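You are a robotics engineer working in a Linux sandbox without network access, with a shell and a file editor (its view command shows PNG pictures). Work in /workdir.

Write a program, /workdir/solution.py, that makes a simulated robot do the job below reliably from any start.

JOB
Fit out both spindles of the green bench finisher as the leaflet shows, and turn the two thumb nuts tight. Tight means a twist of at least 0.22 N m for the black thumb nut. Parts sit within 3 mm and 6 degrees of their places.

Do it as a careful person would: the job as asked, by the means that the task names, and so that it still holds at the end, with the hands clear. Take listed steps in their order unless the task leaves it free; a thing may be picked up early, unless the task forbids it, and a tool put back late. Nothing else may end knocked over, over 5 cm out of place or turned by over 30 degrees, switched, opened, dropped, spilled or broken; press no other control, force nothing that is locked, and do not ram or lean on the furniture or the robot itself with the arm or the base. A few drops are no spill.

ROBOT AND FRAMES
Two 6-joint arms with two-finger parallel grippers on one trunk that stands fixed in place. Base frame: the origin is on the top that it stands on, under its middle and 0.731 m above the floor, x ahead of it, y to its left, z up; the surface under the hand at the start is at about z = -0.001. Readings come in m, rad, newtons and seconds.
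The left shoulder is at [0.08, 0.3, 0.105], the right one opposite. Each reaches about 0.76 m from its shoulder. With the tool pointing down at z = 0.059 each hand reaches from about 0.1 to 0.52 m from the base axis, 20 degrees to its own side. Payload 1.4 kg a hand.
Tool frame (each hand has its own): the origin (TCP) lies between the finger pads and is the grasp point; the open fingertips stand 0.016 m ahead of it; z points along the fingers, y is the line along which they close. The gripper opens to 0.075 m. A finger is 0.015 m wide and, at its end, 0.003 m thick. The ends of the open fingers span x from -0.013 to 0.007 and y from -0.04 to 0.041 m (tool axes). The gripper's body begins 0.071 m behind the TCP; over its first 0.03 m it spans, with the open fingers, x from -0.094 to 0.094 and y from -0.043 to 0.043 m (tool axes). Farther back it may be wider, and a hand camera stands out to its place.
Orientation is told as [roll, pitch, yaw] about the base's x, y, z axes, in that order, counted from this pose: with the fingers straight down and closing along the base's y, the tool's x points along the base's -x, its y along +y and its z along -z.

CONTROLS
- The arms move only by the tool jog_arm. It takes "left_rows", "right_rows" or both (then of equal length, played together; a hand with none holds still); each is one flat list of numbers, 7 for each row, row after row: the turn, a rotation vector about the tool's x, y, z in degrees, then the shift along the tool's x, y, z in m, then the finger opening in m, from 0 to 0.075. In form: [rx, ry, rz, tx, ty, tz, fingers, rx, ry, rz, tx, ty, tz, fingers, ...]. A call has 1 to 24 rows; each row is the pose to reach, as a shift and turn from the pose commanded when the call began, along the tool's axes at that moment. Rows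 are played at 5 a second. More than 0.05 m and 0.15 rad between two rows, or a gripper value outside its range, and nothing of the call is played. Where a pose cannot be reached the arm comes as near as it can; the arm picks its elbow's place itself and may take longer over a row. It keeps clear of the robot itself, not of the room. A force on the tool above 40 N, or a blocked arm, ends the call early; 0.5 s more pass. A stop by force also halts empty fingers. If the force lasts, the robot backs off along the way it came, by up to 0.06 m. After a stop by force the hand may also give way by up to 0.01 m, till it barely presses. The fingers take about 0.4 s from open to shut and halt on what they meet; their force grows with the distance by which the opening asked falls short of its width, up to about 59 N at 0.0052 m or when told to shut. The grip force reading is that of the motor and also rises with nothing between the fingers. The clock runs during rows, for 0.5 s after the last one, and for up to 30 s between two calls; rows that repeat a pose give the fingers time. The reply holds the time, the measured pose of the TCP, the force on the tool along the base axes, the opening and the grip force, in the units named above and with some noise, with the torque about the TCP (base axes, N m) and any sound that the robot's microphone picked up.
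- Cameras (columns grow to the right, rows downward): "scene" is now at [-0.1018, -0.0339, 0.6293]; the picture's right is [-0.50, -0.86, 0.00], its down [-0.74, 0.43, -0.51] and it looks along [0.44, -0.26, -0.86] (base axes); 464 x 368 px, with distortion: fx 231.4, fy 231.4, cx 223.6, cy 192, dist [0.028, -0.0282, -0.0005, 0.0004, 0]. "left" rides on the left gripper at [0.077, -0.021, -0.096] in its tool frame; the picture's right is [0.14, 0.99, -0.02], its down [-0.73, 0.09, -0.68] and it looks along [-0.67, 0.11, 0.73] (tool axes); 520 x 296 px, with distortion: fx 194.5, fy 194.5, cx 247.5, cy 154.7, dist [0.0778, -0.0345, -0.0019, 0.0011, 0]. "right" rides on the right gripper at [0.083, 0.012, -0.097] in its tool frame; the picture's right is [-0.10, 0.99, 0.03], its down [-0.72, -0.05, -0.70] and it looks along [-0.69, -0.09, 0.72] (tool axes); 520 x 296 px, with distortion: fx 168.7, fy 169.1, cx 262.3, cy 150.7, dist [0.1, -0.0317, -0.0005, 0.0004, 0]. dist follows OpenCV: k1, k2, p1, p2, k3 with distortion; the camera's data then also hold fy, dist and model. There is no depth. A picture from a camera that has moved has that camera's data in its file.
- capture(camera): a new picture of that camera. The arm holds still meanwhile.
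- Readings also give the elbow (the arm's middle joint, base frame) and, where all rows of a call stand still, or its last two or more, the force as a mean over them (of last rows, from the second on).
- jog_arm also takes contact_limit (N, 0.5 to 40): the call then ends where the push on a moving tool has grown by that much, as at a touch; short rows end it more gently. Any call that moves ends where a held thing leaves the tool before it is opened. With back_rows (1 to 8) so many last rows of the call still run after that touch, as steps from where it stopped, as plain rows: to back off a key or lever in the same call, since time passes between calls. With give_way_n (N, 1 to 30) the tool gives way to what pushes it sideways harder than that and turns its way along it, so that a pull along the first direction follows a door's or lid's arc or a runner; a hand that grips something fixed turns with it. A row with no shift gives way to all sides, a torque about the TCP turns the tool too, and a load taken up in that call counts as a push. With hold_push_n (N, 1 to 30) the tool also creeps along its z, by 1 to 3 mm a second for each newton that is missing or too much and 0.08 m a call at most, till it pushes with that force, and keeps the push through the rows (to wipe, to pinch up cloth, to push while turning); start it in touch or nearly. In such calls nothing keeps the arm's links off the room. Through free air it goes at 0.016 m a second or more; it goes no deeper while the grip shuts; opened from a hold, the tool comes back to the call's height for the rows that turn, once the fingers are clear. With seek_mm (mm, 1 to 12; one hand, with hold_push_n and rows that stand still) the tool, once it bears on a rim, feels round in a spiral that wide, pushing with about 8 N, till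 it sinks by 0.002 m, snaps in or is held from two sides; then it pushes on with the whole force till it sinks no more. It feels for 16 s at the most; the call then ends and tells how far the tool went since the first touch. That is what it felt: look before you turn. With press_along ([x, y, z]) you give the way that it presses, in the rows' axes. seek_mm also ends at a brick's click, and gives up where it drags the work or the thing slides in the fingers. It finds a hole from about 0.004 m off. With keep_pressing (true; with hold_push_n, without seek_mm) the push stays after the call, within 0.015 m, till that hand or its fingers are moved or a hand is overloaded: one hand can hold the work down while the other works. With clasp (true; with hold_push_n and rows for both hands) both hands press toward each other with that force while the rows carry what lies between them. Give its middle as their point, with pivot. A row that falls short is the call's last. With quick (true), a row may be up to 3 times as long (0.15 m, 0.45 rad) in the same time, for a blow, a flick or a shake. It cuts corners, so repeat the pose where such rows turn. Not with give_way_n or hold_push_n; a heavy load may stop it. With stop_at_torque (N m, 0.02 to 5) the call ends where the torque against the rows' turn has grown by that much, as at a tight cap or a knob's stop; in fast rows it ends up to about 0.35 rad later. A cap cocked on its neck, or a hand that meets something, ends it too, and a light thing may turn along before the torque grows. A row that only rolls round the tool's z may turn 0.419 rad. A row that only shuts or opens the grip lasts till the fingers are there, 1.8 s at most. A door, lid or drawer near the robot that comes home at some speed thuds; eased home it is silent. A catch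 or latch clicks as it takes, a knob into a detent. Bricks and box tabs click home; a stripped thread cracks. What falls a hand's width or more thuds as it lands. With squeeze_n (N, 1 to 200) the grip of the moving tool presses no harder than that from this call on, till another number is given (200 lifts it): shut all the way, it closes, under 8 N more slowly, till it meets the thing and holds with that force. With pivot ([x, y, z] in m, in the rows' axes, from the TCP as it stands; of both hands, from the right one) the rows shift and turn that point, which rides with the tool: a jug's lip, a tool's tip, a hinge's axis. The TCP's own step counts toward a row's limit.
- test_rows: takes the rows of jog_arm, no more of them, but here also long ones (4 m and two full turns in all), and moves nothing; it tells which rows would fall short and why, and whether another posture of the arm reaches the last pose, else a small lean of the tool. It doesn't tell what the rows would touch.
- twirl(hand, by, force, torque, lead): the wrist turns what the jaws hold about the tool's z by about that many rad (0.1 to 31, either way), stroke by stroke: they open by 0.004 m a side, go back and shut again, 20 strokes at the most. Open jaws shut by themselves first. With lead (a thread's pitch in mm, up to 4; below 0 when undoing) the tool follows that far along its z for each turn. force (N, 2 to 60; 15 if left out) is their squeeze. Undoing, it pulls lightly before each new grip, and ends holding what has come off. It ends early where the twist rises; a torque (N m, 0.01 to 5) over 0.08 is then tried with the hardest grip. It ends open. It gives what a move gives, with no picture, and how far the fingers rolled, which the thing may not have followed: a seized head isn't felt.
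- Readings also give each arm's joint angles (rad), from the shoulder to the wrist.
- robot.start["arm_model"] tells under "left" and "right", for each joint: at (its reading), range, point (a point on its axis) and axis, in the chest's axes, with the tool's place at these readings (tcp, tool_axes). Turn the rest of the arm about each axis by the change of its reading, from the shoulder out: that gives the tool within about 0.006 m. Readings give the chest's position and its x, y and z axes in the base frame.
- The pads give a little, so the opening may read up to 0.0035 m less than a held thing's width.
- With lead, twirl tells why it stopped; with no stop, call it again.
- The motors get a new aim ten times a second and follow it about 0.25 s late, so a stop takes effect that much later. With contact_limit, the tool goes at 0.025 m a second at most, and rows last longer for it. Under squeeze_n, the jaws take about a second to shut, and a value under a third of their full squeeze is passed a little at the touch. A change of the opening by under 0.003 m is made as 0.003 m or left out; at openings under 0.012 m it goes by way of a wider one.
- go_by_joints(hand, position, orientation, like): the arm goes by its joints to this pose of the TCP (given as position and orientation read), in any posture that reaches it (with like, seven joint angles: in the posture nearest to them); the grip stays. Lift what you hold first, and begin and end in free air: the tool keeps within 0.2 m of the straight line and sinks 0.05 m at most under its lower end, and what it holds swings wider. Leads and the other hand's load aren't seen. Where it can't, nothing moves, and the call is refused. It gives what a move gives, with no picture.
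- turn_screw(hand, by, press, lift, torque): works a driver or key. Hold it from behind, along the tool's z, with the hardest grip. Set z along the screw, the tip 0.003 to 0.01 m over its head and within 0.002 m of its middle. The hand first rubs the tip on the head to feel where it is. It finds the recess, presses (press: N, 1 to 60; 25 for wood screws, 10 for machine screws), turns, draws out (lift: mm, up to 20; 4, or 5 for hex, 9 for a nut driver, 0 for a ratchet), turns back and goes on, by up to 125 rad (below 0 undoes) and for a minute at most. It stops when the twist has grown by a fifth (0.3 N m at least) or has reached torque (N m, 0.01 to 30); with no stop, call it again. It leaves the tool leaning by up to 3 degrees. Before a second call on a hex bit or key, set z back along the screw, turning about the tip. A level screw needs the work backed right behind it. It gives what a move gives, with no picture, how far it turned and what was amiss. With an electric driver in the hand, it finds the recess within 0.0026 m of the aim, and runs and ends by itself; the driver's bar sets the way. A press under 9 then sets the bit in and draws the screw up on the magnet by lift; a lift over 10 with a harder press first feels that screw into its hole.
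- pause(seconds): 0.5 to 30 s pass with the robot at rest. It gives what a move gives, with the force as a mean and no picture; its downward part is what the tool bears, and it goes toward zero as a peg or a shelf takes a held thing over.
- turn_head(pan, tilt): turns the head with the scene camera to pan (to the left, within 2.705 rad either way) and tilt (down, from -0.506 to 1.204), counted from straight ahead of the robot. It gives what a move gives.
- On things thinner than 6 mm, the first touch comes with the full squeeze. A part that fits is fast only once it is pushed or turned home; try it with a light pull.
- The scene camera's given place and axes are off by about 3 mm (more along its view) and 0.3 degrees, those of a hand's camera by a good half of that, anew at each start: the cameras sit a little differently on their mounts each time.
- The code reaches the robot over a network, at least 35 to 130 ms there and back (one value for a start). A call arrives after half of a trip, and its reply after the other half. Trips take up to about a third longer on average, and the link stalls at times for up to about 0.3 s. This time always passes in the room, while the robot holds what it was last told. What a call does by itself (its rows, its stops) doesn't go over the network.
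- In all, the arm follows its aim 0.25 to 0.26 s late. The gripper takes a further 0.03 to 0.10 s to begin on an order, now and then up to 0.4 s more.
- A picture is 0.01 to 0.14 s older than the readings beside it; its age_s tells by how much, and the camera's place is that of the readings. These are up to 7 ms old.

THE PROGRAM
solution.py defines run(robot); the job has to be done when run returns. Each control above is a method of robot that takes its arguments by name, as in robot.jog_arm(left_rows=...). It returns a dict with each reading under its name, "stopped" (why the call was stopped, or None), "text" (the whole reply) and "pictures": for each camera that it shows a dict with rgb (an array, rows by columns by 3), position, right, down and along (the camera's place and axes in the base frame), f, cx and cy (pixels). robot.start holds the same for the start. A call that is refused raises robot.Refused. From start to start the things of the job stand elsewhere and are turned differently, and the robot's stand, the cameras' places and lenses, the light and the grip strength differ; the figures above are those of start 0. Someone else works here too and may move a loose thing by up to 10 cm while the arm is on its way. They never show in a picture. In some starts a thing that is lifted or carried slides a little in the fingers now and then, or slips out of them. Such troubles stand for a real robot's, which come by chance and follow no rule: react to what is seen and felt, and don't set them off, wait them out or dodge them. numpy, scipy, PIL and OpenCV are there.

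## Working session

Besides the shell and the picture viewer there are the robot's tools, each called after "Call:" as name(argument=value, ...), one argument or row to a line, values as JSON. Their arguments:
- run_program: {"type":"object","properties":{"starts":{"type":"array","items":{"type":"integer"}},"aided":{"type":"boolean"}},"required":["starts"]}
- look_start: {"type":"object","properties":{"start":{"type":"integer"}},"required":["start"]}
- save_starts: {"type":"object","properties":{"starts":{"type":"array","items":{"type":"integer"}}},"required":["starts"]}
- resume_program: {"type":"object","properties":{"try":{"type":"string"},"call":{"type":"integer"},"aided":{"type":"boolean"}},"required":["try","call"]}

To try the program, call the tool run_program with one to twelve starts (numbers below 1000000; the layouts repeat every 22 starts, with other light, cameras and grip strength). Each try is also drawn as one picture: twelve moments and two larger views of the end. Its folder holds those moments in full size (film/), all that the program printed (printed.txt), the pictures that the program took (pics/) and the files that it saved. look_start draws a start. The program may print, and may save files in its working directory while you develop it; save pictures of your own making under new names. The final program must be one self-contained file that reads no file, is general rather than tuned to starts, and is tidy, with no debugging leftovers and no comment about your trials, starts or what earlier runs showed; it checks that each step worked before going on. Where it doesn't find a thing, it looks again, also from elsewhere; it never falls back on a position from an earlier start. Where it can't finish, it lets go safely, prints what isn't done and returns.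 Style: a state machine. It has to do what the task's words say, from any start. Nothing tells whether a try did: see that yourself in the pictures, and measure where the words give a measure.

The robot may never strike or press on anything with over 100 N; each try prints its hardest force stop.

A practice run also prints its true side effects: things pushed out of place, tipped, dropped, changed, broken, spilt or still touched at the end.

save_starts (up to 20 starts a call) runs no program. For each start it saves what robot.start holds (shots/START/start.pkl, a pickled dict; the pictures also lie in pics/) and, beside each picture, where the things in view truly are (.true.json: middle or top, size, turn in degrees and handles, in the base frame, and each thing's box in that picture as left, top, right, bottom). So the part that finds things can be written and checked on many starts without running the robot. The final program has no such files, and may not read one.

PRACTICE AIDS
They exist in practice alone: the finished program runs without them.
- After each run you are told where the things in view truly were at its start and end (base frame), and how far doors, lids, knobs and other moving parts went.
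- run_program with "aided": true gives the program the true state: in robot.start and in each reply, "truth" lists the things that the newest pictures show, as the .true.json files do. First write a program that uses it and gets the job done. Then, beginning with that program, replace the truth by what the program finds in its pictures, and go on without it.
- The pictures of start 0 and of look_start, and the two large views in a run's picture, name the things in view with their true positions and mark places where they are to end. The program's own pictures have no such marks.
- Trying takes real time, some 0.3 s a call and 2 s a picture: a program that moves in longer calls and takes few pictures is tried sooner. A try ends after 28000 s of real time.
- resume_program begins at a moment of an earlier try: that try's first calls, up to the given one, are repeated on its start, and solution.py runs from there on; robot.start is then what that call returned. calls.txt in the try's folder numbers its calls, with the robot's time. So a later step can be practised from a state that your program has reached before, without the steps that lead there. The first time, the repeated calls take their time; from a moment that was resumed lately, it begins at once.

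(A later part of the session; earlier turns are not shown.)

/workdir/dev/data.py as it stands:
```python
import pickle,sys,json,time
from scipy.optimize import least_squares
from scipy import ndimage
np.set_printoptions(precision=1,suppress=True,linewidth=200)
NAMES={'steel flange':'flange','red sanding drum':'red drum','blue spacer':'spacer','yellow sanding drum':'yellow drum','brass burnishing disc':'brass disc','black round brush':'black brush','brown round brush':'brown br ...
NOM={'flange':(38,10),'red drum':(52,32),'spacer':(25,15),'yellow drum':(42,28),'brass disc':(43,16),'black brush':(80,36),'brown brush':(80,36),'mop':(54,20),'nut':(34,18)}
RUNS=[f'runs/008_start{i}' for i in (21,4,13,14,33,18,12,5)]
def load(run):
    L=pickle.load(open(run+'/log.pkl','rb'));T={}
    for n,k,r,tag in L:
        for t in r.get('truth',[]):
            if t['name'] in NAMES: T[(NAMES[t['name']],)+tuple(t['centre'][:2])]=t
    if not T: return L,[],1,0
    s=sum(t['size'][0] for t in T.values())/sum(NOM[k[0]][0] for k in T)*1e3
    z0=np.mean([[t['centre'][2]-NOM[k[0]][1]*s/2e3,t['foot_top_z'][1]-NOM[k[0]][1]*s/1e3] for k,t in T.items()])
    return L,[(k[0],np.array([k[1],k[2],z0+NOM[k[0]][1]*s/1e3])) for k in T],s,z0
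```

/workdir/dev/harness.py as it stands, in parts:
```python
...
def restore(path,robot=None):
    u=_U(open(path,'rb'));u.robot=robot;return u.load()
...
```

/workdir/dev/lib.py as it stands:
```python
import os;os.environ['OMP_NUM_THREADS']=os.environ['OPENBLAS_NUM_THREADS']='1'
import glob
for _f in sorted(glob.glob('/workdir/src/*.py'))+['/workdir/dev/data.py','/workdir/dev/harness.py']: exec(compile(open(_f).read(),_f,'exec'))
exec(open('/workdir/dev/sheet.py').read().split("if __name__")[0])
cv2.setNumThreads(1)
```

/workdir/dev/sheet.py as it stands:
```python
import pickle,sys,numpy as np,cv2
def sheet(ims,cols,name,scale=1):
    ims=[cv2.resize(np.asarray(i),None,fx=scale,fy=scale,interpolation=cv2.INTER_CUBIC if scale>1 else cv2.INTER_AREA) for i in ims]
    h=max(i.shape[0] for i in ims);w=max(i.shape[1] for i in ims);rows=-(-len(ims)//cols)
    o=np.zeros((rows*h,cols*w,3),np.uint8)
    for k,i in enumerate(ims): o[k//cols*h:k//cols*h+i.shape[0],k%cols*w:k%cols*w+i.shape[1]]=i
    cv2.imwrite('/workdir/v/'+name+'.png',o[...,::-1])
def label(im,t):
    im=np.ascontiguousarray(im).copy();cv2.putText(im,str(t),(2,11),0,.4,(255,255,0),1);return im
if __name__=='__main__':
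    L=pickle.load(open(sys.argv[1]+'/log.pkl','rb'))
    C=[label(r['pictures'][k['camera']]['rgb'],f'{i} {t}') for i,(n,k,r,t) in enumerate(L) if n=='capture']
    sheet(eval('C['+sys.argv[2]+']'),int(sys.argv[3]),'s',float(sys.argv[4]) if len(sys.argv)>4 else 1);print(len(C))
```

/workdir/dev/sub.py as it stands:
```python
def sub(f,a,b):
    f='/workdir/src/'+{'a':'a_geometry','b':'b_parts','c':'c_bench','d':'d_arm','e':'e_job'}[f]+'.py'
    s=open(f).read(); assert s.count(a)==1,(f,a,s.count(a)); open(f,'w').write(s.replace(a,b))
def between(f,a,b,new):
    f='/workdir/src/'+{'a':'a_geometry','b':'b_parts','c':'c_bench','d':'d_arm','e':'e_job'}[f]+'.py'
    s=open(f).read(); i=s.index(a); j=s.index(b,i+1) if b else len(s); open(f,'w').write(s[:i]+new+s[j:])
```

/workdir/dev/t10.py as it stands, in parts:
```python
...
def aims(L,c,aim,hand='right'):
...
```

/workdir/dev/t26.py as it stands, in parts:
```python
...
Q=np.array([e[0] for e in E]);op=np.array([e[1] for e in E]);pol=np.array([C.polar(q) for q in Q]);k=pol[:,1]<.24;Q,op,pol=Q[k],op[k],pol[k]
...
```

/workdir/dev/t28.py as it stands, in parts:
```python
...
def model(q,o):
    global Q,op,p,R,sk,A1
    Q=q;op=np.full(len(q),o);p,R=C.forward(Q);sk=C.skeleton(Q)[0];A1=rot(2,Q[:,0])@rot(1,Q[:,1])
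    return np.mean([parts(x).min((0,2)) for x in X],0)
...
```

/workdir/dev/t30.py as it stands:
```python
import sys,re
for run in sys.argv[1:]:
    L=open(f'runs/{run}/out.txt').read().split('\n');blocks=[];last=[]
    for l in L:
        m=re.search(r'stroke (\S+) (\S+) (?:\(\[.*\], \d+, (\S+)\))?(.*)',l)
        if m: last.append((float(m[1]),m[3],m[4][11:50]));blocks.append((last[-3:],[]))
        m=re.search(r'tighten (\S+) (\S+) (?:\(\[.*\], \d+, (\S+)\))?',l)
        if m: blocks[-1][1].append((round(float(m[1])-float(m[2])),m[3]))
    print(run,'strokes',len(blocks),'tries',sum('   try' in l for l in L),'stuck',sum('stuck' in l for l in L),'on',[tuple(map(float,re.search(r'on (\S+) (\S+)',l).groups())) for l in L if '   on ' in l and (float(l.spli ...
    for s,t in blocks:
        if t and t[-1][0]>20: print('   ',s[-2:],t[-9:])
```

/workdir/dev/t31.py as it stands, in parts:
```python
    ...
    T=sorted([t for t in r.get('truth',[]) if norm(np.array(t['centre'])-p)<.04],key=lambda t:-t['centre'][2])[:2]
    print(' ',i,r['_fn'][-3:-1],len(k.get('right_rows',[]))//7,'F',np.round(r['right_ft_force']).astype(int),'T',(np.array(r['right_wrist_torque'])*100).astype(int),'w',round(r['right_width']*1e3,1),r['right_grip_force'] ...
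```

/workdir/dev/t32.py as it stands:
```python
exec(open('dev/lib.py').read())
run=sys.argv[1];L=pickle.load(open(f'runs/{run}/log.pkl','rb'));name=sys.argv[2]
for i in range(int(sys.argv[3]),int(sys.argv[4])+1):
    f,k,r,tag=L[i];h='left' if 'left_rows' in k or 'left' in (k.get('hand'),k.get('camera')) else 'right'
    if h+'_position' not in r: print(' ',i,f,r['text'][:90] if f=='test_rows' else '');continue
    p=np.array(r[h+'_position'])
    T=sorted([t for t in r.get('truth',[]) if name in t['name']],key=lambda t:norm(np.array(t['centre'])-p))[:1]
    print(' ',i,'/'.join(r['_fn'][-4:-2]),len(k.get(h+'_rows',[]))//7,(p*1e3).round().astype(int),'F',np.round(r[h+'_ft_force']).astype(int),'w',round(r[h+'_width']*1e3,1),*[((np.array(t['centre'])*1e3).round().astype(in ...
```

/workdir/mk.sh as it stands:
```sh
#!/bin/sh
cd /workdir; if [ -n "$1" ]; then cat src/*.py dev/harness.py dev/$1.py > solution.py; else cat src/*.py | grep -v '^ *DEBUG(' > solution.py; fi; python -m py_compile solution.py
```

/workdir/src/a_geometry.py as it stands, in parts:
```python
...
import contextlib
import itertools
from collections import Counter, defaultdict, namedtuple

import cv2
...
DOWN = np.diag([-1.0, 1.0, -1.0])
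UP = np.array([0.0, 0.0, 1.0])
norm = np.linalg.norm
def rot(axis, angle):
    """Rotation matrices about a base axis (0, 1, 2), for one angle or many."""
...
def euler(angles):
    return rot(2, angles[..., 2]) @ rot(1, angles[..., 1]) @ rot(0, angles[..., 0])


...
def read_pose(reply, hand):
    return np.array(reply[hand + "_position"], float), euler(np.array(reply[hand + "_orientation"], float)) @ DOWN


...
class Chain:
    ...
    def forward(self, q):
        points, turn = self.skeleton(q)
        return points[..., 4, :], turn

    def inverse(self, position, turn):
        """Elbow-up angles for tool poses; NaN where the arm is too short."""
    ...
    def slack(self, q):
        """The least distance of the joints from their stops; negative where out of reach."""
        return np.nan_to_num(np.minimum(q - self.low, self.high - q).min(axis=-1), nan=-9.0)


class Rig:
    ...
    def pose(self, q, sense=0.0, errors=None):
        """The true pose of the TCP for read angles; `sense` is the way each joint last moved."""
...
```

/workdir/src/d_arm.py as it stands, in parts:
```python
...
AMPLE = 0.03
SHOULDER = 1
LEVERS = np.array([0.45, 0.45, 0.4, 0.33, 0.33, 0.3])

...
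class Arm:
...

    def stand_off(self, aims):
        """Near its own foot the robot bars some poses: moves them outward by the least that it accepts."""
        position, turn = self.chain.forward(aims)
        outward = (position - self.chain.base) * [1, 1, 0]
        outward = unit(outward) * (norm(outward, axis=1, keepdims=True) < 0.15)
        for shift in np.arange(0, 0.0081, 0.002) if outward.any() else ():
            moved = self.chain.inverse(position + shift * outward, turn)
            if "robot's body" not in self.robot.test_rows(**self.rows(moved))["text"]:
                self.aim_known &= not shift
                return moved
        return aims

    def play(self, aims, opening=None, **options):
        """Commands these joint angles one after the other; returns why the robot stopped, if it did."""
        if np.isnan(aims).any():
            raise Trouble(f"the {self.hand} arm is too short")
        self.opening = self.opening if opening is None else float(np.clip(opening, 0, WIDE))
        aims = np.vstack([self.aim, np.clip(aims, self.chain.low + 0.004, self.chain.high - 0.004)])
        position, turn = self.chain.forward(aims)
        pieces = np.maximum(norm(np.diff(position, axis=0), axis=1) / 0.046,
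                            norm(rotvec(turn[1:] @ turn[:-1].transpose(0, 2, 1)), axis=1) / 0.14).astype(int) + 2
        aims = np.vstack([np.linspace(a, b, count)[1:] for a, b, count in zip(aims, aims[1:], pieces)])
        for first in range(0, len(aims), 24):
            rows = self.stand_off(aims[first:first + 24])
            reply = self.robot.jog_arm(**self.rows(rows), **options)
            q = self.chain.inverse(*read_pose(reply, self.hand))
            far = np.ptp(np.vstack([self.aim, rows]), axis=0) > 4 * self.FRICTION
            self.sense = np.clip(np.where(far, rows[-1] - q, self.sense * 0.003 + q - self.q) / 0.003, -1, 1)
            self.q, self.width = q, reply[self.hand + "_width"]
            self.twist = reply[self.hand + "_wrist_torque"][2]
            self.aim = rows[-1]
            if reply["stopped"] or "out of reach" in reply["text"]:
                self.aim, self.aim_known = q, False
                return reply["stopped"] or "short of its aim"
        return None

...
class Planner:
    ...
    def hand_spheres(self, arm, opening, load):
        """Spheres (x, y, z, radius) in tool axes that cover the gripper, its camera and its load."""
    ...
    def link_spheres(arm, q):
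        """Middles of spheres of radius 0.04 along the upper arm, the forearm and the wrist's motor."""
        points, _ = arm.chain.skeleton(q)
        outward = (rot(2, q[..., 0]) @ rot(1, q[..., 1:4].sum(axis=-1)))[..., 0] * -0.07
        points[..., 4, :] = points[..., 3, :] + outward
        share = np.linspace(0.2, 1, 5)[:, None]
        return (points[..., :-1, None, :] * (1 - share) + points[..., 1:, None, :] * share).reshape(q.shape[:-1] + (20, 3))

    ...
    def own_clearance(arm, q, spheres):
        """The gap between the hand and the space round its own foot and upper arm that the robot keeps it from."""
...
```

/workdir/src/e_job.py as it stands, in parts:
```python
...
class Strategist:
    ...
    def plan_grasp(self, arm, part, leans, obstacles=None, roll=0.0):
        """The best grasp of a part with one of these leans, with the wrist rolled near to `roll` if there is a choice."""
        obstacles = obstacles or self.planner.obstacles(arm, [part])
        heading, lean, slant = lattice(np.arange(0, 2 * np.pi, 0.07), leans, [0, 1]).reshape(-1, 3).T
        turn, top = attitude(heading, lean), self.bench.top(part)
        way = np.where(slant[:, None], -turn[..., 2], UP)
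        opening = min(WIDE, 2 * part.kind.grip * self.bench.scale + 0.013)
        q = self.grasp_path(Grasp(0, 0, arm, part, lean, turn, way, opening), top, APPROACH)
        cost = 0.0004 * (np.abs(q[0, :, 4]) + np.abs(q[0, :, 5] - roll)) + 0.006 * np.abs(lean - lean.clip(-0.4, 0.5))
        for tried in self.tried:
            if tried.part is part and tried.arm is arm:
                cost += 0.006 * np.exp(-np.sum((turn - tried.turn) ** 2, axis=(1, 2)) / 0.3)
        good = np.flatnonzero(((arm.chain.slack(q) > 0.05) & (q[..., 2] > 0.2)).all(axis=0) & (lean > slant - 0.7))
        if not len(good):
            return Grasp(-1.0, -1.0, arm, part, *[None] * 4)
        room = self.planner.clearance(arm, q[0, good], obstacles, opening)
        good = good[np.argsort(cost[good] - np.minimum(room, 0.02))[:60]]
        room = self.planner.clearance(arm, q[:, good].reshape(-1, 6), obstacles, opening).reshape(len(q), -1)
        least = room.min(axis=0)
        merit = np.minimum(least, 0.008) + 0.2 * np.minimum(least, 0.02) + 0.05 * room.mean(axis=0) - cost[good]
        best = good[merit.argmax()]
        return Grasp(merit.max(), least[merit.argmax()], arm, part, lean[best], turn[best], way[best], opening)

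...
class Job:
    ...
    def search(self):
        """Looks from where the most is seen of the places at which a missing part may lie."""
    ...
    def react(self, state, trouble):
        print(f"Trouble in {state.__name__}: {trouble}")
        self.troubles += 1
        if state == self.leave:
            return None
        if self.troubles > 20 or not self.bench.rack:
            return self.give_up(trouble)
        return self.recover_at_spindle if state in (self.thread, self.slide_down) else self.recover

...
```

```bash
cd /workdir && cat > dev/t33.py <<'E'
exec(open('dev/lib.py').read())
import re
for run in sys.argv[1:]:
    L=pickle.load(open(f'runs/{run}/log.pkl','rb'));T=[t for t in L[0][2]['truth'] if t['name'] in NAMES]
    s=sum(t['size'][0] for t in T)/sum(NOM[NAMES[t['name']]][0] for t in T)*1e3
    z0=np.mean([t['centre'][2]-NOM[NAMES[t['name']]][1]*s/2e3 for t in T])
    ns=sorted(int(re.search(r'job(\d+)',f)[1]) for f in glob.glob(f'runs/{run}/job*.pkl'));o=[]
    for n in (ns[0],ns[len(ns)//2],ns[-1]):
        j=restore(f'runs/{run}/job{n}.pkl');o.append((round((j.bench.table-z0)*1e3,1),round((j.bench.scale/s-1)*100,1)))
    ld=[np.array([float(x) for x in re.findall(r'-?\d+\.\d*',l)[:7]]) for l in open(f'runs/{run}/out.txt') if '  load' in l];ld=np.array([x[4:]-x[1:4] for x in ld if x[0]>.4])
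    print(run,np.array(o).tolist(),'load err mean',ld.mean(0),'sd',ld.std(0))
E
python dev/t33.py $(cd runs; ls -d 025_*); python dev/t32.py 025_start24 flange 424 427;python dev/t32.py 025_start24 flange 448 451; grep -A5 "@ 45[4-9]" runs/025_start24/out.txt | cut -c1-140;  python dev/t32.py 025_start24 flange 468 478 | grep -v test_rows
```

```text
025_start23 [[2.6, 0.0], [1.9, 0.1], [1.6, 0.2]] load err mean [-0.5 -1.1  1.2] sd [2.  0.6 1.9]
025_start24 [[-1.1, 0.2], [-1.7, 0.3], [-1.7, 0.2]] load err mean [-0.5 -1.1  1.4] sd [1.6 0.5 1.5]
025_start27 [[-3.3, 0.8], [-2.3, 0.4], [-2.3, 0.6]] load err mean [-0.  -1.2  1. ] sd [1.5 0.5 1.2]
025_start28 [[-1.0, 0.3], [-0.8, 0.6], [-1.0, 0.6]] load err mean [-0.3 -1.5  0.8] sd [1.1 0.5 1.2]
025_start29 [[-0.3, 1.2], [0.7, 1.0], [0.8, 0.9]] load err mean [-0.3 -0.3  1.9] sd [2.  0.4 1.4]
025_start31 [[-2.0, 0.6], [-1.3, 0.5], [-1.1, 0.3]] load err mean [-0.1 -1.5  2.3] sd [2.1 0.5 1.7]
025_start35 [[0.8, 0.3], [0.8, 0.3], [0.7, 0.4]] load err mean [-0.4 -2.8  1. ] sd [1.7 0.4 1.1]
025_start37 [[-1.0, 0.6], [0.4, 0.4], [0.7, 0.4]] load err mean [-0.3 -1.3  0.7] sd [0.8 0.4 1. ]
025_start38 [[-1.9, 0.7], [-0.6, 0.4], [-0.2, 0.3]] load err mean [-0.8 -0.2  1.9] sd [1.7 0.6 1.6]
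025_start40 [[1.5, -0.1], [1.6, -0.1], [1.6, -0.1]] load err mean [ 0.  -1.3  0.8] sd [1.5 0.5 1.9]
025_start41 [[1.1, 0.3], [0.7, 0.6], [1.1, 0.5]] load err mean [-1.1 -2.2  1.9] sd [1.6 0.5 1.8]
025_start55 [[2.7, 0.2], [1.7, 0.5], [1.5, 0.6]] load err mean [-1.  -2.5  2.9] sd [2.1 0.5 2.3]
  424 settle/nudge 2 [ 230 -220   18] F [-1  5  4] w 50.8 ([231, -221, 4], 0)  
  425 settle/nudge 2 [ 230 -220   17] F [-1  5  5] w 50.8 ([231, -221, 4], 0)  
  426 drive/pick 3 [ 230 -220   17] F [-1  4  5] w 35.6 ([231, -221, 4], 0)  
  427 back_out/follow 6 [ 231 -217   86] F [ 0 -1 -1] w 0.9 ([235, -211, 4], 0) stopped in row 6 (right hand): the held thing left the tool; the comma 
  448 settle/nudge 2 [ 232 -212   18] F [0 3 3] w 50.8 ([235, -211, 4], 0)  
  449 settle/nudge 2 [ 232 -212   17] F [-2  3  3] w 50.8 ([235, -211, 4], 0)  
  450 drive/pick 3 [ 233 -211   17] F [0 4 3] w 35.6 ([234, -212, 5], 0)  
  451 back_out/follow 6 [ 232 -209   85] F [0 0 0] w 0.0 ([234, -202, 4], 0) stopped in row 6 (right hand): the held thing left the tool; the comma 
@ 454 @ 462 plan flange [ 233.3 -202. ] right -0.38 21.82
  spot 0.82 [-0.2  0.3 -0. ]
  grip 35.4 36.84 [ 1.5 -0.2  0.3]
  load 0.66 [-1.8  0.   8.1] [-2.3 -1.6 12.2]
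   try [1.9 0.5 0. ] [2.  0.7 0. ] [  1.1   0.9 -10.7] 16.07 ([349, -276, 191], 6, -166.0)
   on 0.79 0.0 [1.4 0.1 0. ]
  468 capture 
  469 pick/follow 6 [ 232 -203   36] F [ 1 -1  2] w 51.5 ([234, -202, 4], 0)  
  470 settle/nudge 2 [ 232 -202   35] F [-2 -4  0] w 51.5 ([234, -202, 4], 0)  
  471 settle/nudge 2 [ 233 -202   35] F [-1 -4 -1] w 51.5 ([234, -202, 4], 0)  
  472 settle/nudge 2 [ 234 -200   36] F [-1 -4 -1] w 51.5 ([234, -202, 4], 0)  
  473 pick/follow 6 [ 232 -204   18] F [-1  0  7] w 51.5 ([234, -202, 4], 0)  
  474 settle/nudge 2 [ 233 -204   18] F [-7  0 13] w 51.3 ([234, -202, 4], 0)  
  475 settle/nudge 2 [ 232 -204   17] F [-6  0 12] w 51.3 ([234, -202, 4], 0)  
  476 drive/pick 3 [ 236 -200   17] F [-4  0  9] w 35.4 ([237, -201, 5], 0)  
  477 back_out/follow 6 [ 233 -200   85] F [-1  0 -4] w 35.4 ([233, -200, 72], 1)  
  478 travel/follow 24 [ 231 -224  187] F [-3  0 -5] w 35.4 ([234, -224, 176], 38)  
```

```bash
cd /workdir && cat > dev/t34.py <<'E'
exec(open('dev/lib.py').read())
import re
rows=[]
for d in sorted(glob.glob('runs/02[35]_*')):
    L=pickle.load(open(d+'/log.pkl','rb'));job=restore(max(glob.glob(d+'/job*.pkl'),key=os.path.getmtime))
    for i,(f,k,r,tag) in enumerate(L):
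        if tag=='pick' and 'squeeze_n' in k:
            h='left' if 'left_rows' in k else 'right';arm=job.arms[h];j=i+1+(L[i+1][0]=='test_rows');o=[]
            for rr in (r,L[j][2]):
                p,R=arm.rig.pose(arm.chain.inverse(*read_pose(rr,h)));T=[t for t in rr['truth'] if 'flange' in t['name']]
                if not T: break
                t=min(T,key=lambda t:norm(t['centre']-p));o.append(((t['centre']-p)@R*1e3,(rr[h+'_width']-t['size'][0])*1e3,t['tilt']))
            if len(o)==2 and norm(o[0][0])<25 and r[h+'_width']>.02:
                rows.append((bool(L[j][2]['stopped']),d[5:],i,np.arctan2(-R[2,0],-R[2,2]),*o[0][0],o[0][1],*(o[1][0]-o[0][0]),o[1][1]-o[0][1],o[1][2],r[h+'_ft_force'][2],r[h+'_grip_force']))
A=np.array([r[3:] for r in rows if not r[0]]);print(len(A));np.set_printoptions(precision=1)
print('lean x y z dw | dx dy dz ddw tilt Fz grip');print(np.percentile(A,[0,5,25,50,75,95,100],axis=0))
for r in rows:
    if r[0]: print(r[1:3],np.array(r[3:]))
E
python dev/t34.py
```

```text
104
lean x y z dw | dx dy dz ddw tilt Fz grip
[[-0.5 -8.  -8.6  9.3 -2.3 -3.5 -4.6 -0.8 -0.4  0.  -0.4 30.4]
 [-0.4 -6.9 -5.  10.6 -2.2 -2.7 -2.1 -0.4  0.   0.   0.8 31.2]
 [-0.4 -3.3 -3.  12.1 -1.6 -1.3 -0.8  0.3  0.   1.   2.5 31.8]
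 [-0.4 -1.3 -1.8 13.2 -1.4 -0.5 -0.1  0.9  0.   1.   3.8 32.8]
 [-0.4  0.8  0.3 14.3 -1.1  0.3  0.5  1.4  0.   2.   5.6 33.8]
 [ 0.5  6.3  3.2 16.1 -0.8  1.2  2.   2.4  0.   2.   9.2 34.7]
 [ 0.9  8.   5.9 16.8 -0.6  2.8  3.1  4.1  0.   2.  14.2 35.6]]
('025_start24', 426) [ -0.4  -1.1  -1.2  12.5  -1.4 -27.5  -7.7  63.1 -34.7   0.    5.3  31.7]
('025_start24', 450) [ -0.4  -0.5  -1.4  11.8  -1.4 -29.4  -6.9  62.3 -35.6   0.    3.2  32.4]
('025_start28', 92) [  0.3   1.   -4.3  11.9  -1.7   8.4  -1.9  63.7 -33.9   0.    3.9  32.7]
('025_start28', 108) [  0.1  -1.2  -1.7  13.6  -1.5   3.    3.6  61.9 -23.5   0.    2.8  32.2]
```

```bash
cd /workdir && cat > dev/t35.py <<'E'
exec(open('dev/lib.py').read())
run=sys.argv[1];L=pickle.load(open(f'runs/{run}/log.pkl','rb'));job=restore(max(glob.glob(f'runs/{run}/job*.pkl'),key=os.path.getmtime));arm=job.arms['right'];P=job.planner
for i in range(int(sys.argv[2]),int(sys.argv[3])+1):
    f,k,r,tag=L[i]
    if f=='test_rows': print(' ',i,len(k['right_rows'])//7,r['text'].replace('right hand would fall short: ','').replace("the arm would meet the robot's ",'')[:70]);continue
    if f!='jog_arm': continue
    q=arm.chain.inverse(*read_pose(r,'right'));S=P.hand_spheres(arm,r['right_width'],None);own=[P.own_clearance(arm,q[None],s[None])[0] for s in S];p,R=arm.chain.forward(q);H=p+S[:,:3]@R.T
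    m=norm(H[:,:2],axis=1)-S[:,3];j=m.argmin()
    print(i,'/'.join(r['_fn'][-4:-2]),len(k['right_rows'])//7,(p*1e3).round(),(q*100).round(),'w',round(r['right_width']*1e3),'own',round(min(own)*1e3),(S[np.argmin(own),:3]*1e3).round(),'mast',round(m[j]*1e3),round(H[j,2]*1e3),'SHORT'*('out of reach' in r['text']))
E
python dev/t35.py 025_start28 395 440; python dev/t35.py 025_start38 304 316
```

```text
395 travel/follow 24 [ 324. -341.  258.] [  5. -16. 123. 169.  11. -95.] w 67 own 135 [  82.   19. -120.] mast 368 431 
  396 24 every row is in reach
397 travel/follow 24 [ 154. -334.   88.] [-59.  -7. 198. 168. -10.  16.] w 67 own 17 [  82.   19. -120.] mast 321 232 
  398 4 row 2, 3, 4 (row 2: body; short by 0.007 m and 0.035 rad; no clear pos
  399 4 row 2, 3, 4 (row 2: body; short by 0.005 m and 0.035 rad; no clear pos
  400 4 row 2, 3, 4 (row 2: body; short by 0.003 m and 0.017 rad; no clear pos
  401 4 row 3, 4 (row 3: body; short by 0.008 m and 0.052 rad; no clear postur
  402 4 row 3, 4 (row 3: body; short by 0.006 m and 0.035 rad; no clear postur
403 travel/follow 4 [ 150. -330.   85.] [-60.  -7. 200. 168. -11.  19.] w 67 own 16 [  8. -37.  15.] mast 318 230 SHORT
  405 11 row 9, 10, 11 (row 9: body; short by 0.007 m and 0.017 rad; no clear p
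  406 11 row 9, 10, 11 (row 9: body; short by 0.006 m and 0.017 rad; no clear p
  407 11 row 9, 10, 11 (row 9: body; short by 0.004 m and 0.017 rad; no clear p
  408 11 row 10, 11 (row 10: body; short by 0.007 m and 0.017 rad; no clear pos
  409 11 row 10, 11 (row 10: body; short by 0.005 m and 0.017 rad; no clear pos
410 travel/follow 11 [ 149. -329.   91.] [-51. -49. 210. 159.  -2.  34.] w 60 own 12 [  8. -41.  -9.] mast 262 216 SHORT
  412 12 row 9, 10, 11, 12 (row 9: body; short by 0.007 m and 0.035 rad; no cle
  413 12 row 9, 10, 11, 12 (row 9: body; short by 0.005 m and 0.017 rad; no cle
  414 12 row 10, 11, 12 (row 10: body; short by 0.007 m and 0.052 rad; no clear
  415 12 row 10, 11, 12 (row 10: body; short by 0.005 m and 0.035 rad; no clear
  416 12 row 11, 12 (row 11: body; short by 0.006 m and 0.052 rad; no clear pos
417 travel/follow 12 [ 147. -328.   87.] [-63.  -8. 201. 169. -11.  22.] w 67 own 10 [  8. -39.   7.] mast 318 231 SHORT
  419 12 every row is in reach
420 travel/follow 12 [ 146. -324.   86.] [-50. -52. 214. 158.  -2.  38.] w 60 own 5 [  8. -45. -17.] mast 255 210 
  422 6 row 1, 2, 3, 4, 5 (row 1: body; short by 0.013 m and 0.087 rad; anothe
  423 6 row 1 (row 1: body; short by 0.011 m and 0.087 rad; another posture of
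  424 6 row 1 (row 1: body; short by 0.009 m and 0.087 rad; another posture of
  425 6 row 1 (row 1: body; short by 0.007 m and 0.087 rad; another posture of
  426 6 row 1 (row 1: body; short by 0.005 m and 0.087 rad; another posture of
427 pick/follow 6 [ 146. -323.   85.] [-49. -53. 214. 158.  -2.  39.] w 55 own 5 [  8. -42. -17.] mast 255 210 SHORT
  428 2 row 1, 2 (row 1: body; short by 0.009 m and 0.07 rad; no clear posture
  429 2 row 1, 2 (row 1: body; short by 0.007 m and 0.07 rad; no clear posture
  430 2 row 1, 2 (row 1: body; short by 0.005 m and 0.07 rad; no clear posture
  431 2 row 1, 2 (row 1: body; short by 0.004 m and 0.07 rad; no clear posture
  432 2 every row is in reach
433 back_out/follow 2 [ 145. -322.   83.] [-49. -48. 214. 158.  -2.  39.] w 55 own 4 [  8. -42. -17.] mast 258 210 
  434 17 row 1 (row 1: body; short by 0.003 m and 0.052 rad; another posture of
  435 17 every row is in reach
436 travel/follow 17 [ 144. -323.   78.] [-42.   7. 200. 169.  -5.  10.] w 55 own 7 [  82.   19. -120.] mast 322 223 
  438 6 every row is in reach
439 pick/follow 6 [ 143. -323.   33.] [-41.  18. 209. 149.  -5.   9.] w 55 own 1 [  82.   19. -120.] mast 321 178 
  440 2 every row is in reach
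304 travel/follow 24 [ 96. -94. 100.] [ 97. -41. 208. 125. -31.  97.] w 48 own 76 [  8. -57. -49.] mast 97 231 
305 travel/follow 13 [ 37. -63.  96.] [113. -44. 225. 112. -53. 187.] w 48 own 37 [-92. -57. -49.] mast 38 243 
307 pick/follow 6 [ 34. -67.  63.] [114. -40. 236.  99. -54. 187.] w 37 own 21 [-95. -53. -57.] mast 39 210 SHORT
309 back_out/follow 4 [ 37. -65.  95.] [113. -44. 225. 113. -54. 186.] w 37 own 39 [-92. -52. -49.] mast 40 242 
310 travel/follow 24 [ 252. -317.  259.] [ -9. -42. 137. 170.   1.   1.] w 37 own 66 [  86.   27. -119.] mast 282 324 Traceback (most recent call last):
  File "/workdir/dev/t35.py", line 9, in <module>
    print(i,'/'.join(r['_fn'][-4:-2]),len(k['right_rows'])//7,(p*1e3).round(),(q*100).round(),'w',round(r['right_width']*1e3),'own',round(min(own)*1e3),(S[np.argmin(own),:3]*1e3).round(),'mast',round(m[j]*1e3),round(H[j,2]*1e3),'SHORT'*('out of reach' in r['text']))
                                          ~^^^^^^^^^^^^^^
KeyError: 'right_rows'
```

```bash
cd /workdir && python - <<'E'
import pickle,re
for r,ns in(('025_start28',(403,427)),('025_start38',(307,))):
  L=pickle.load(open(f'/workdir/runs/{r}/log.pkl','rb'))
  for n in ns: print([l for l in L[n][2]['text'].split('\n') if 'reach' in l],[k for k in L[n][2] if 'reach' in k])
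E
python dev/t32.py 025_start38 spacer 304 330 | grep -v test_rows | tail -14; grep -A4 "TROUBLE 307" runs/025_start38/out.txt
```

```text
["right hand out of reach, approached as far as the arm can: row 2 (row 2: the arm would meet the robot's body; short by 0.007 m and 0.035 rad)"] ['right hand out of reach, approached as far as the arm can']
["right hand out of reach, approached as far as the arm can: row 1 (row 1: the arm would meet the robot's body; short by 0.013 m and 0.087 rad)"] ['right hand out of reach, approached as far as the arm can']
["right hand out of reach, approached as far as the arm can: row 4 (row 4: the arm would meet the robot's body; short by 0.004 m and 0.0 rad)"] ['right hand out of reach, approached as far as the arm can']
  317 travel/follow 9 [276  22 250] F [ 1 -6  3] w 75.0 ([332, -153, 101], 0)  
  318 capture 
  319 travel/follow 8 [424  89 248] F [-4  6 -5] w 75.0 ([332, -153, 101], 0)  
  320 capture 
  321 travel/follow 24 [ 201 -104  101] F [-2  7 -3] w 44.0 ([332, -153, 101], 0)  
  322 travel/follow 12 [ 39 -80  94] F [1 1 2] w 44.0 ([41, -72, 6], 0)  
  323 capture 
  324 pick/follow 6 [ 35 -79  48] F [0 0 2] w 37.0 ([41, -72, 6], 0)  
  325 pick/follow 6 [ 35 -79  23] F [ 1 -1  7] w 37.0 ([41, -72, 6], 0)  
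  326 drive/pick 3 [ 35 -79  23] F [ 0 -1  4] w 22.2 ([41, -71, 6], 0)  
  327 back_out/follow 6 [ 38 -78  86] F [-1 -1 -3] w 22.2 ([41, -72, 67], 1)  
  328 travel/follow 7 [127 -70  91] F [-3  7 -2] w 22.2 ([129, -65, 76], 0)  
  329 set_down/follow 8 [123 -73  24] F [0 0 3] w 22.2 ([127, -66, 9], 0)  
  330 set_down/let_go 3 [122 -73  23] F [1 1 2] w 37.2 ([126, -65, 6], 0)  
TROUBLE 307 Trouble in pick: the right arm was short of its aim
@ 309 plan spacer [ 37.1 -71.4] left -0.3 3.22
@ 320 plan spacer [ 36.9 -72.1] left -0.3 3.63
  spot 0.81 [-0.3  0.3 -0. ]
  grip 22.2 23.81 [0.5 0.  1.6]
```

```bash
cd /workdir && cat > dev/t36.py <<'E'
__name__='x';exec(open('dev/t26.py').read())
np.set_printoptions(precision=0)
r=np.array([P.own_clearance(arm,q[None],P.hand_spheres(arm,o,None))[0] for q,o in zip(Q,op)])*1e3
print(np.percentile(r,[0,1,5,20,50,80,95,99,100]))
for i in np.argsort(-r)[:32]:
    p,R=C.forward(Q[i]);print(round(r[i]),p*1e3,pol[i,3:5]*100,Q[i]*100,op[i],'foot in tool',(C.base*[1,1,0]+UP*.03-p)@R*1e3)
E
python dev/t36.py
```

```text
[-23. -11.  -8.  -4.  -1.   2.   5.   8.  85.]
85 [ 127. -102.   88.] [129. -58.] [171.  19. 176. 161.  41. -73.] 0.03 foot in tool [ 17. 201.  81.]
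70 [147. -99.  39.] [143. -57.] [165.  24. 190. 136.  45. -85.] 0.05 foot in tool [ 21. 217.  24.]
69 [ 116. -106.   73.] [143. -37.] [172.  -2. 193. 144.  31. -96.] 0.05 foot in tool [ 11. 200.  50.]
66 [135. -87.  25.] [ 64. -61.] [146.  57. 153. 161.  23. -34.] 0.05 foot in tool [152. 134.  99.]
60 [ 139. -108.   64.] [144. -55.] [168.  14. 190. 145.  43. -86.] 0.075 foot in tool [  6. 206.  44.]
42 [ 161. -144.   34.] [158. -60.] [161.  12. 210. 129.  48. -88.] 0.03 foot in tool [ -4. 186.   2.]
33 [ 152. -134.   16.] [152. -51.] [161.  13. 211. 121.  42. -90.] 0.05 foot in tool [ 16. 190.  -7.]
28 [ 142. -140.   40.] [139. -55.] [164.  13. 203. 137.  40. -77.] 0.0751 foot in tool [ 22. 177.  25.]
22 [ 157. -139.   32.] [157. -57.] [162.  10. 210. 128.  46. -90.] 0.0751 foot in tool [ -1. 188.   1.]
10 [ 128. -203.   16.] [-54.  23.] [ 94. -65. 244. 115.  12.  51.] 0.05 foot in tool [ 95. -61. -37.]
10 [ 144. -226.   74.] [ 91. -30.] [112. -23. 208. 155.  14. -48.] 0.075 foot in tool [53. 88. 63.]
9 [ 184. -247.   16.] [-201.  -33.] [-33. -44. 246. 121. -31. 126.] 0.075 foot in tool [ -50. -122.  -32.]
9 [ 149. -315.   86.] [-65. -47.] [-54. -11. 203. 168. -13.  25.] 0.05 foot in tool [ 38. -54.  83.]
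8 [  94. -433.   68.] [-56.  -8.] [-148.  -28.  207.  143.   -3.   39.] 0.0751 foot in tool [113. -73.  48.]
8 [ 127. -182.   16.] [-102.   39.] [121. -61. 243. 116.  36. 114.] 0.05 foot in tool [  61. -116.  -40.]
8 [ 111. -175.   18.] [-104.   18.] [110. -50. 236. 117.  14.  94.] 0.05 foot in tool [  66. -116.  -24.]
8 [ 146. -308.   47.] [-81. -30.] [-51. -26. 222. 146. -11.  37.] 0.0751 foot in tool [ 52. -63.  35.]
8 [  86. -449.   70.] [-106.  -38.] [-182.   -5.  198.  152.  -22.   60.] 0.0751 foot in tool [  54. -131.   65.]
8 [ 144. -309.   57.] [-63. -16.] [-39. -41. 222. 148.  -6.  34.] 0.05 foot in tool [ 64. -50.  38.]
8 [ 141. -276.   16.] [-101.  -35.] [-26. -18. 233. 131. -16.  44.] 0.075 foot in tool [ 47. -72.   2.]
8 [ 118. -216.   51.] [-98. -45.] [ 46.  -9. 215. 149. -20.  42.] 0.05 foot in tool [ 42. -84.  44.]
8 [ 107. -416.   62.] [-16. -39.] [-126.    1.  197.  155.   -3.    8.] 0.075 foot in tool [102. -20.  76.]
8 [ 127. -189.   16.] [-107.   34.] [112. -61. 242. 119.  31. 114.] 0.05 foot in tool [  54. -114.  -34.]
8 [ 110. -193.   16.] [-54.  27.] [114. -69. 246. 114.  14.  53.] 0.05 foot in tool [ 94. -60. -41.]
8 [  74. -453.   61.] [-124.   41.] [-132.  -51.  220.  137.   40.  138.] 0.0751 foot in tool [  59. -145.    8.]
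8 [ 176. -286.   16.] [-52.  13.] [  5. -54. 240. 116.   6.  44.] 0.05 foot in tool [ 99. -58. -28.]
7 [ 144. -317.   76.] [-51.  -2.] [-38. -57. 218. 154.  -1.  33.] 0.05 foot in tool [ 74. -42.  48.]
7 [ 154. -232.   16.] [-137.   34.] [ 74. -62. 242. 131.  33. 148.] 0.03 foot in tool [  17. -114.  -21.]
7 [ 158. -373.   59.] [77. 39.] [-79. -77. 231. 135. -30. -88.] 0.03 foot in tool [92. 85. -6.]
7 [ 169. -342.   28.] [86.  9.] [-21. -52. 234. 125.  -6. -70.] 0.05 foot in tool [76. 89. -8.]
7 [ 171. -311.   16.] [-159.   -2.] [-49. -56. 243. 128.  -2. 119.] 0.03 foot in tool [  -2. -112.  -14.]
7 [ 189. -340.   16.] [-123.   38.] [-15. -55. 240. 122.  37. 136.] 0.075 foot in tool [  37. -127.  -30.]
```

```bash
cd /workdir && cat > dev/t37.py <<'E'
exec(open('dev/t28.py').read().split('for name,xy')[0])
L=pickle.load(open('runs/025_start28/log.pkl','rb'));cmd=None;np.set_printoptions(precision=0)
for i in range(1,440):
    f,k,r,tag=L[i]
    if f=='go_by_joints' and k['hand']=='right': cmd=(np.array(k['position']),euler(np.array(k['orientation']))@DOWN)
    if 'right_rows' in k and cmd:
        rows=np.array(k['right_rows']).reshape(-1,7);pp=cmd[0]+rows[:,3:6]@cmd[1].T;RR=cmd[1]@Rotation.from_rotvec(rows[:,:3],degrees=True).as_matrix()
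        if f=='jog_arm': cmd=(pp[-1],RR[-1]) if not(r['stopped'] or 'out of reach' in r['text']) else read_pose(r,'right');w=r['right_width']
        elif i in(398,402,405,412,419,422,423,434,435,438):
            q=C.inverse(pp,RR)[-6:];print(i,len(rows),r['text'][29:52],model(q,w)*1e3,'\n   ',pp[-6:].T*1e3 if i in(398,423) else '',q[:,3]*100,q[-1]*100)
print(C.high)
E
python dev/t37.py
```

```text
[ 0.08  0.01 -0.1 ] [ 0.08  0.01 -0.1 ] [ 0.06 -0.3   0.1 ]
398 4 row 2, 3, 4 (row 2: the [  3.  -4. -10. -10.] 
    [[ 145.  140.  136.  136.]
 [-324. -319. -315. -315.]
 [  87.   85.   84.   84.]] [170. 170. 170. 170.] [-63.  -5. 206. 170. -14.  24.]
402 4 row 3, 4 (row 3: the ar [10.  3. -3. -3.] 
     [169. 170. 170. 170.] [-61.  -2. 204. 170. -14.  25.]
405 11 row 9, 10, 11 (row 9: t [  7.   2.  -3.  -8. -12. -12.] 
     [160. 160. 161. 161. 161. 161.] [-49. -54. 216. 161.  -0.  40.]
412 12 row 9, 10, 11, 12 (row  [10.  9. -2. -5. -9. -9.] 
     [170. 171. 171. 171. 171. 171.] [-64.  -0. 205. 171. -14.  19.]
419 12  [12.  9.  5.  2. -1. -1.] 
     [157. 157. 157. 157. 157. 157.] [-49. -54. 216. 157.  -0.  40.]
422 6 row 1, 2, 3, 4, 5 (row  [-12.  -3.  -2.  -2.  -1.  -1.] 
     [161. 152. 147. 143. 138. 138.] [-49. -47. 232. 138.  -0.  36.]
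423 6 row 1 (row 1: the arm w [-10.  -1.  -0.   0.   1.   1.] 
    [[ 135.  145.  144.  144.  142.  142.]
 [-319. -324. -324. -324. -325. -325.]
 [  82.   68.   57.   46.   35.   35.]] [161. 152. 147. 142. 137. 137.] [-49. -46. 231. 137.  -0.  37.]
434 17 row 1 (row 1: the arm w [14. 13. 12. 10.  9.  9.] 
     [170. 171. 172. 173. 173. 173.] [-41.   9. 197. 173.  -8.   8.]
435 17  [15. 14. 13. 11. 10. 10.] 
     [170. 171. 172. 173. 173. 173.] [-41.   9. 196. 173.  -8.   8.]
438 6  [10.  5.  4.  2.  1.  1.] 
     [173. 164. 159. 154. 149. 149.] [-40.  19. 210. 149.  -8.   8.]
[3. 2. 3. 2. 2. 2.]
```

```bash
cd /workdir && cat >> dev/t36.py <<'E'
print('--')
Q=np.array([e[0] for e in E]);op=np.array([e[1] for e in E])
for q,o in zip(Q,op):
    S=P.hand_spheres(arm,o,None)
    if P.own_clearance(arm,q[None],S)[0]>.015:
        p,R=C.forward(q);H=np.vstack([p+S[:,:3]@R.T,P.link_spheres(arm,q)]);m=norm(H[:,:2],axis=1)-np.r_[S[:,3],[.04]*20];j=m.argmin();print(round(m[j]*1e3),H[j]*1e3,j-len(S),end=' | ')
E
python dev/t36.py | tail -1
```

```text
-4 [ 35.   7. 140.] 17 | 45 [45.  6. 24.] -514 | 8 [ 48.  -4. 118.] 19 | 43 [39. 17. 45.] -514 | -26 [ 13.   3. 198.] 19 | -13 [ 26.   7. 164.] 18 | 44 [43.  8. 25.] -488 | 10 [ 49.  -9. 121.] 19 | -21 [ 19.   1. 271.] 9 | -1 [ 39.   1. 132.] 19 | -17 [ 23.  -0. 226.] 17 | 38 [ 60.   1. 176.] -15 | 45 [45.  5. 29.] -514 | 6 [ 45.  -8. 125.] 19 | 20 [ 42.  -5. 211.] -15 | 27 [ 49.  -6. 151.] -15 | 26 [23. 10. 76.] -490 | 45 [41. 18. 49.] -492 | 
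```

```bash
cd /workdir && python - <<'E'
exec(open('dev/sub.py').read())
between('d','''    def stand_off(self, aims):''','''    def play(self''','''    def stand_off(self, aims):
        """The robot bars some poses of a folded arm: moves these outward by the least that it accepts."""
        if aims[:, ELBOW].max() < 1.85:
            return aims
        position, turn = self.chain.forward(aims)
        for _ in range(10):
            barred = re.search(r"short: row ([\\d, ]+) \\(.*robot's body", self.robot.test_rows(**self.rows(aims))["text"])
            if not barred:
                break
            rows = [int(number) - 1 for number in barred[1].split(",")]
            position[rows] += 0.002 * rot(2, aims[rows, 0])[..., 0]
            aims, self.aim_known = self.chain.inverse(position, turn), False
        return aims

''')
sub('d','SHOULDER = 1\n','SHOULDER, ELBOW = 1, 2\n')
sub('a','import itertools\n','import itertools\nimport re\n')
sub('e','(q[..., 2] > 0.2)','(q[..., ELBOW] > 0.2)')
sub('e','self.troubles > 20','self.troubles > 30')
E
grep -h "fall short" -m3 runs/025_start28/calls.txt | cut -c1-200;  grep -A12 "TROUBLE 507" runs/025_start28/out.txt | cut -c1-130; sed -n 1,14p runs/025_start28/out.txt | cut -c1-130; python dev/t30.py $(cd runs; ls -d 025_*) | tr -d "'" | grep "^ " | sed 's/(right hand): the//' | cut -c1-170
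```

```text
TROUBLE 507 Trouble in pick: the flange is not in the fingers
@ 510 plan flange [ 475.  -232.3] right 0.25 9.73
  spot 0.36 [-0.4 -0.3 -0. ]
  grip 34.8 37.09 [ 0.8 -1.1  0.7]
@ 527 plan flange [ 255. -230.] right -0.38 21.82
  spot 0.67 [-0.4 -0.3 -0. ]
  grip 36.0 37.09 [ 3.  -1.1  0.2]
  load 0.64 [-0.7 -0.   8.4] [ 0.4 -1.3  8.8]
   try [1.2 1.2 0. ] [1.  1.4 0. ] [ 2.7  0.3 -9.7] 19.09 ([393, -173, 186], 4, 103.0)
   on 0.67 0.0 [ 1.2 -0.5  0. ]
@ 551 plan flange [569.5 -13.4] left 0.9 2.42
  spot 0.17 [-0.3 -4.6 -0. ]
  grip 35.5 37.09 [ 3.8  0.2 -0.5]
@ 38 plan flange [478.2 -25.4] right -0.38 7.71
TROUBLE 40 Trouble in pick: the flange is not where it was
@ 40 plan flange [407.  -39.8] right 0.05 22.44
  spot 0.77 [-0.3 -0.3  0. ]
  grip 35.3 37.07 [0.1 1.3 0.8]
@ 53 plan flange [255. -35.] right -0.38 21.82
  spot 0.73 [ 0.3  0.3 -0. ]
  grip 36.0 37.01 [0.5 1.  1.2]
  load 0.58 [-1.2  0.   9.2] [-4.3 -1.9 12.3]
   try [0. 0. 0.] [-0.4  0.1  0. ] [ 1.7  0.3 -6.8] 23.85 ([393, -173, 193], 3, -121.0)
   on 0.68 0.0 [ 0.7 -1.1  0. ]
@ 85 plan flange [ 465.9 -111.8] right 0.3 14.8
  spot 0.38 [-0.8  1.4  0. ]
  grip 35.3 37.02 [ 1.  -1.4  0. ]
    [(11.0, 38.0, ), (4.0, 26.0,  row 9  held thing lef)] [(36, 26.0), (41, 24.0), (46, 22.0)]
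    [(13.0, 76.0, ), (-3.0, 44.0,  row 15  held thing le)] [(39, 44.0), (50, 44.0)]
    [(12.0, -4.0, ), (31.0, -106.0, )] [(33, -107.0), (34, -108.0), (43, -110.0), (47, -112.0)]
    [(12.0, -38.0, ), (-17.0, -128.0,  row 15  torque grew b)] [(30, -129.0), (27, -129.0), (22, -129.0), (20, -129.0), (19, -129.0), (32, -129.0), (45, -129.0), (58, -12
    [(11.0, 12.0, ), (2.0, 8.0,  row 16  held thing le)] [(24, 8.0), (45, 6.0), (50, 4.0)]
    [(11.0, 135.0, ), (27.0, 16.0, )] [(25, 15.0), (24, 13.0), (29, 11.0), (30, 10.0), (38, 8.0), (42, 6.0), (46, 5.0)]
    [(11.0, -27.0, ), (2.0, -34.0,  row 9  held thing lef)] [(35, -34.0), (40, -36.0), (42, -37.0), (50, -40.0)]
    [(11.0, -110.0, ), (1.0, -115.0,  row 11  held thing le)] [(40, -115.0), (56, -115.0)]
    [(6.0, 56.0, ), (-11.0, -38.0,  row 17  torque grew b)] [(39, -38.0), (46, -40.0)]
    [(11.0, -26.0, ), (12.0, -107.0, )] [(33, -107.0), (36, -109.0), (39, -110.0), (42, -112.0), (48, -114.0)]
    [(6.0, -23.0, ), (0.0, -125.0,  row 18  held thing le)] [(34, -125.0), (40, -127.0), (45, -129.0)]
    [(12.0, 26.0, ), (4.0, 13.0,  row 8  held thing lef)] [(40, 13.0), (66, 12.0)]
    [(13.0, -120.0, ), (-17.0, -180.0,  row 13  torque grew b)] [(36, -180.0), (25, -180.0), (34, -180.0), (38, -180.0), (45, 179.0), (46, 178.0)]
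    [(10.0, 40.0, ), (-16.0, -50.0,  row 15  torque grew b)] [(39, -50.0), (53, -50.0)]
    [(26.0, -168.0, ), (-3.0, -168.0,  row 12  held thing le)] [(39, -168.0), (44, -170.0), (47, -171.0)]
    [(9.0, -18.0, ), (30.0, -121.0, )] [(32, -121.0), (52, -121.0)]
    [(11.0, -158.0, ), (-29.0, 173.0,  row 6  torque grew by)] [(27, 173.0), (31, 173.0), (42, 172.0), (34, 171.0), (46, 169.0), (48, 168.0)]
    [(23.0, 3.0, ), (-4.0, 3.0,  row 11  held thing le)] [(58, 3.0), (81, 3.0)]
    [(10.0, -65.0, ), (-11.0, -120.0,  row 12  held thing le)] [(32, -120.0), (35, -122.0), (35, -124.0), (40, -126.0), (47, -128.0)]
    [(11.0, -102.0, ), (27.0, 155.0, )] [(49, 155.0), (65, 155.0)]
    [(17.0, -53.0, ), (-2.0, -58.0,  row 12  held thing le)] [(40, -58.0), (49, -58.0)]
    [(16.0, -27.0, ), (-29.0, -63.0,  row 8  torque grew by)] [(45, -63.0), (69, -63.0)]
    [(9.0, -98.0, ), (-3.0, -157.0,  row 16  held thing le)] [(30, -158.0), (33, -160.0), (39, -162.0), (43, -164.0), (51, -166.0)]
    [(10.0, 126.0, ), (28.0, 25.0, )] [(42, 25.0), (72, 25.0)]
```

View /workdir/runs/025_start28/film.png

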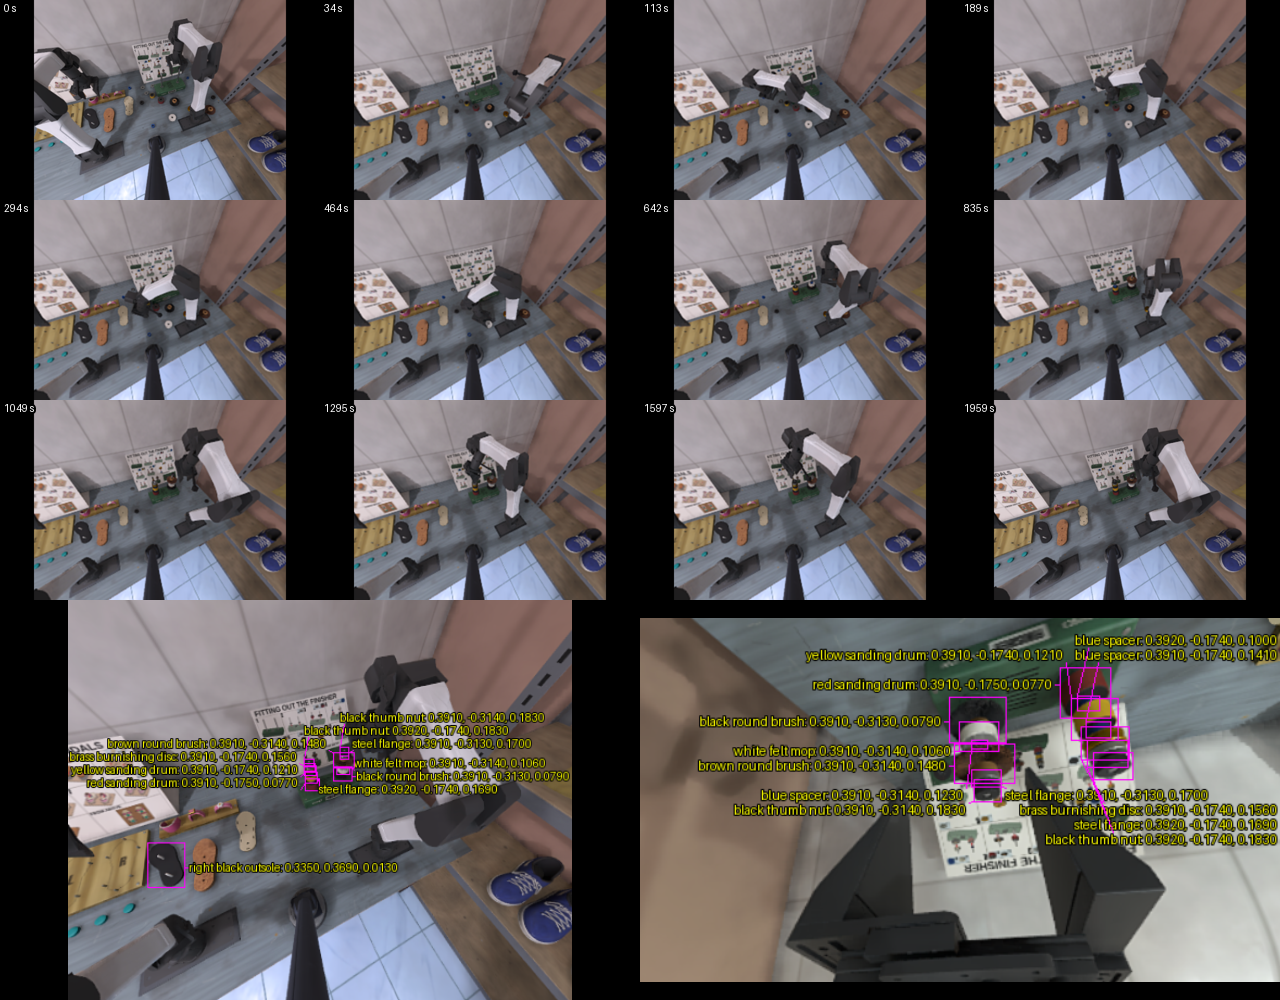

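```bash
cd /workdir && ./mk.sh full; python - <<'E'
import glob,json,collections
c=collections.Counter()
for f in glob.glob('/workdir/shots/*/pics/*.true.json'):
    T=json.load(open(f));T=T if isinstance(T,list) else T.get('things',T)
    for t in T:
        if any(w in t['name'] for w in('flange','drum','spacer','disc','brush','mop','nut')): c[t.get('tilt')]+=1
print(c)
E
```

```text
Counter({0: 1725})
```

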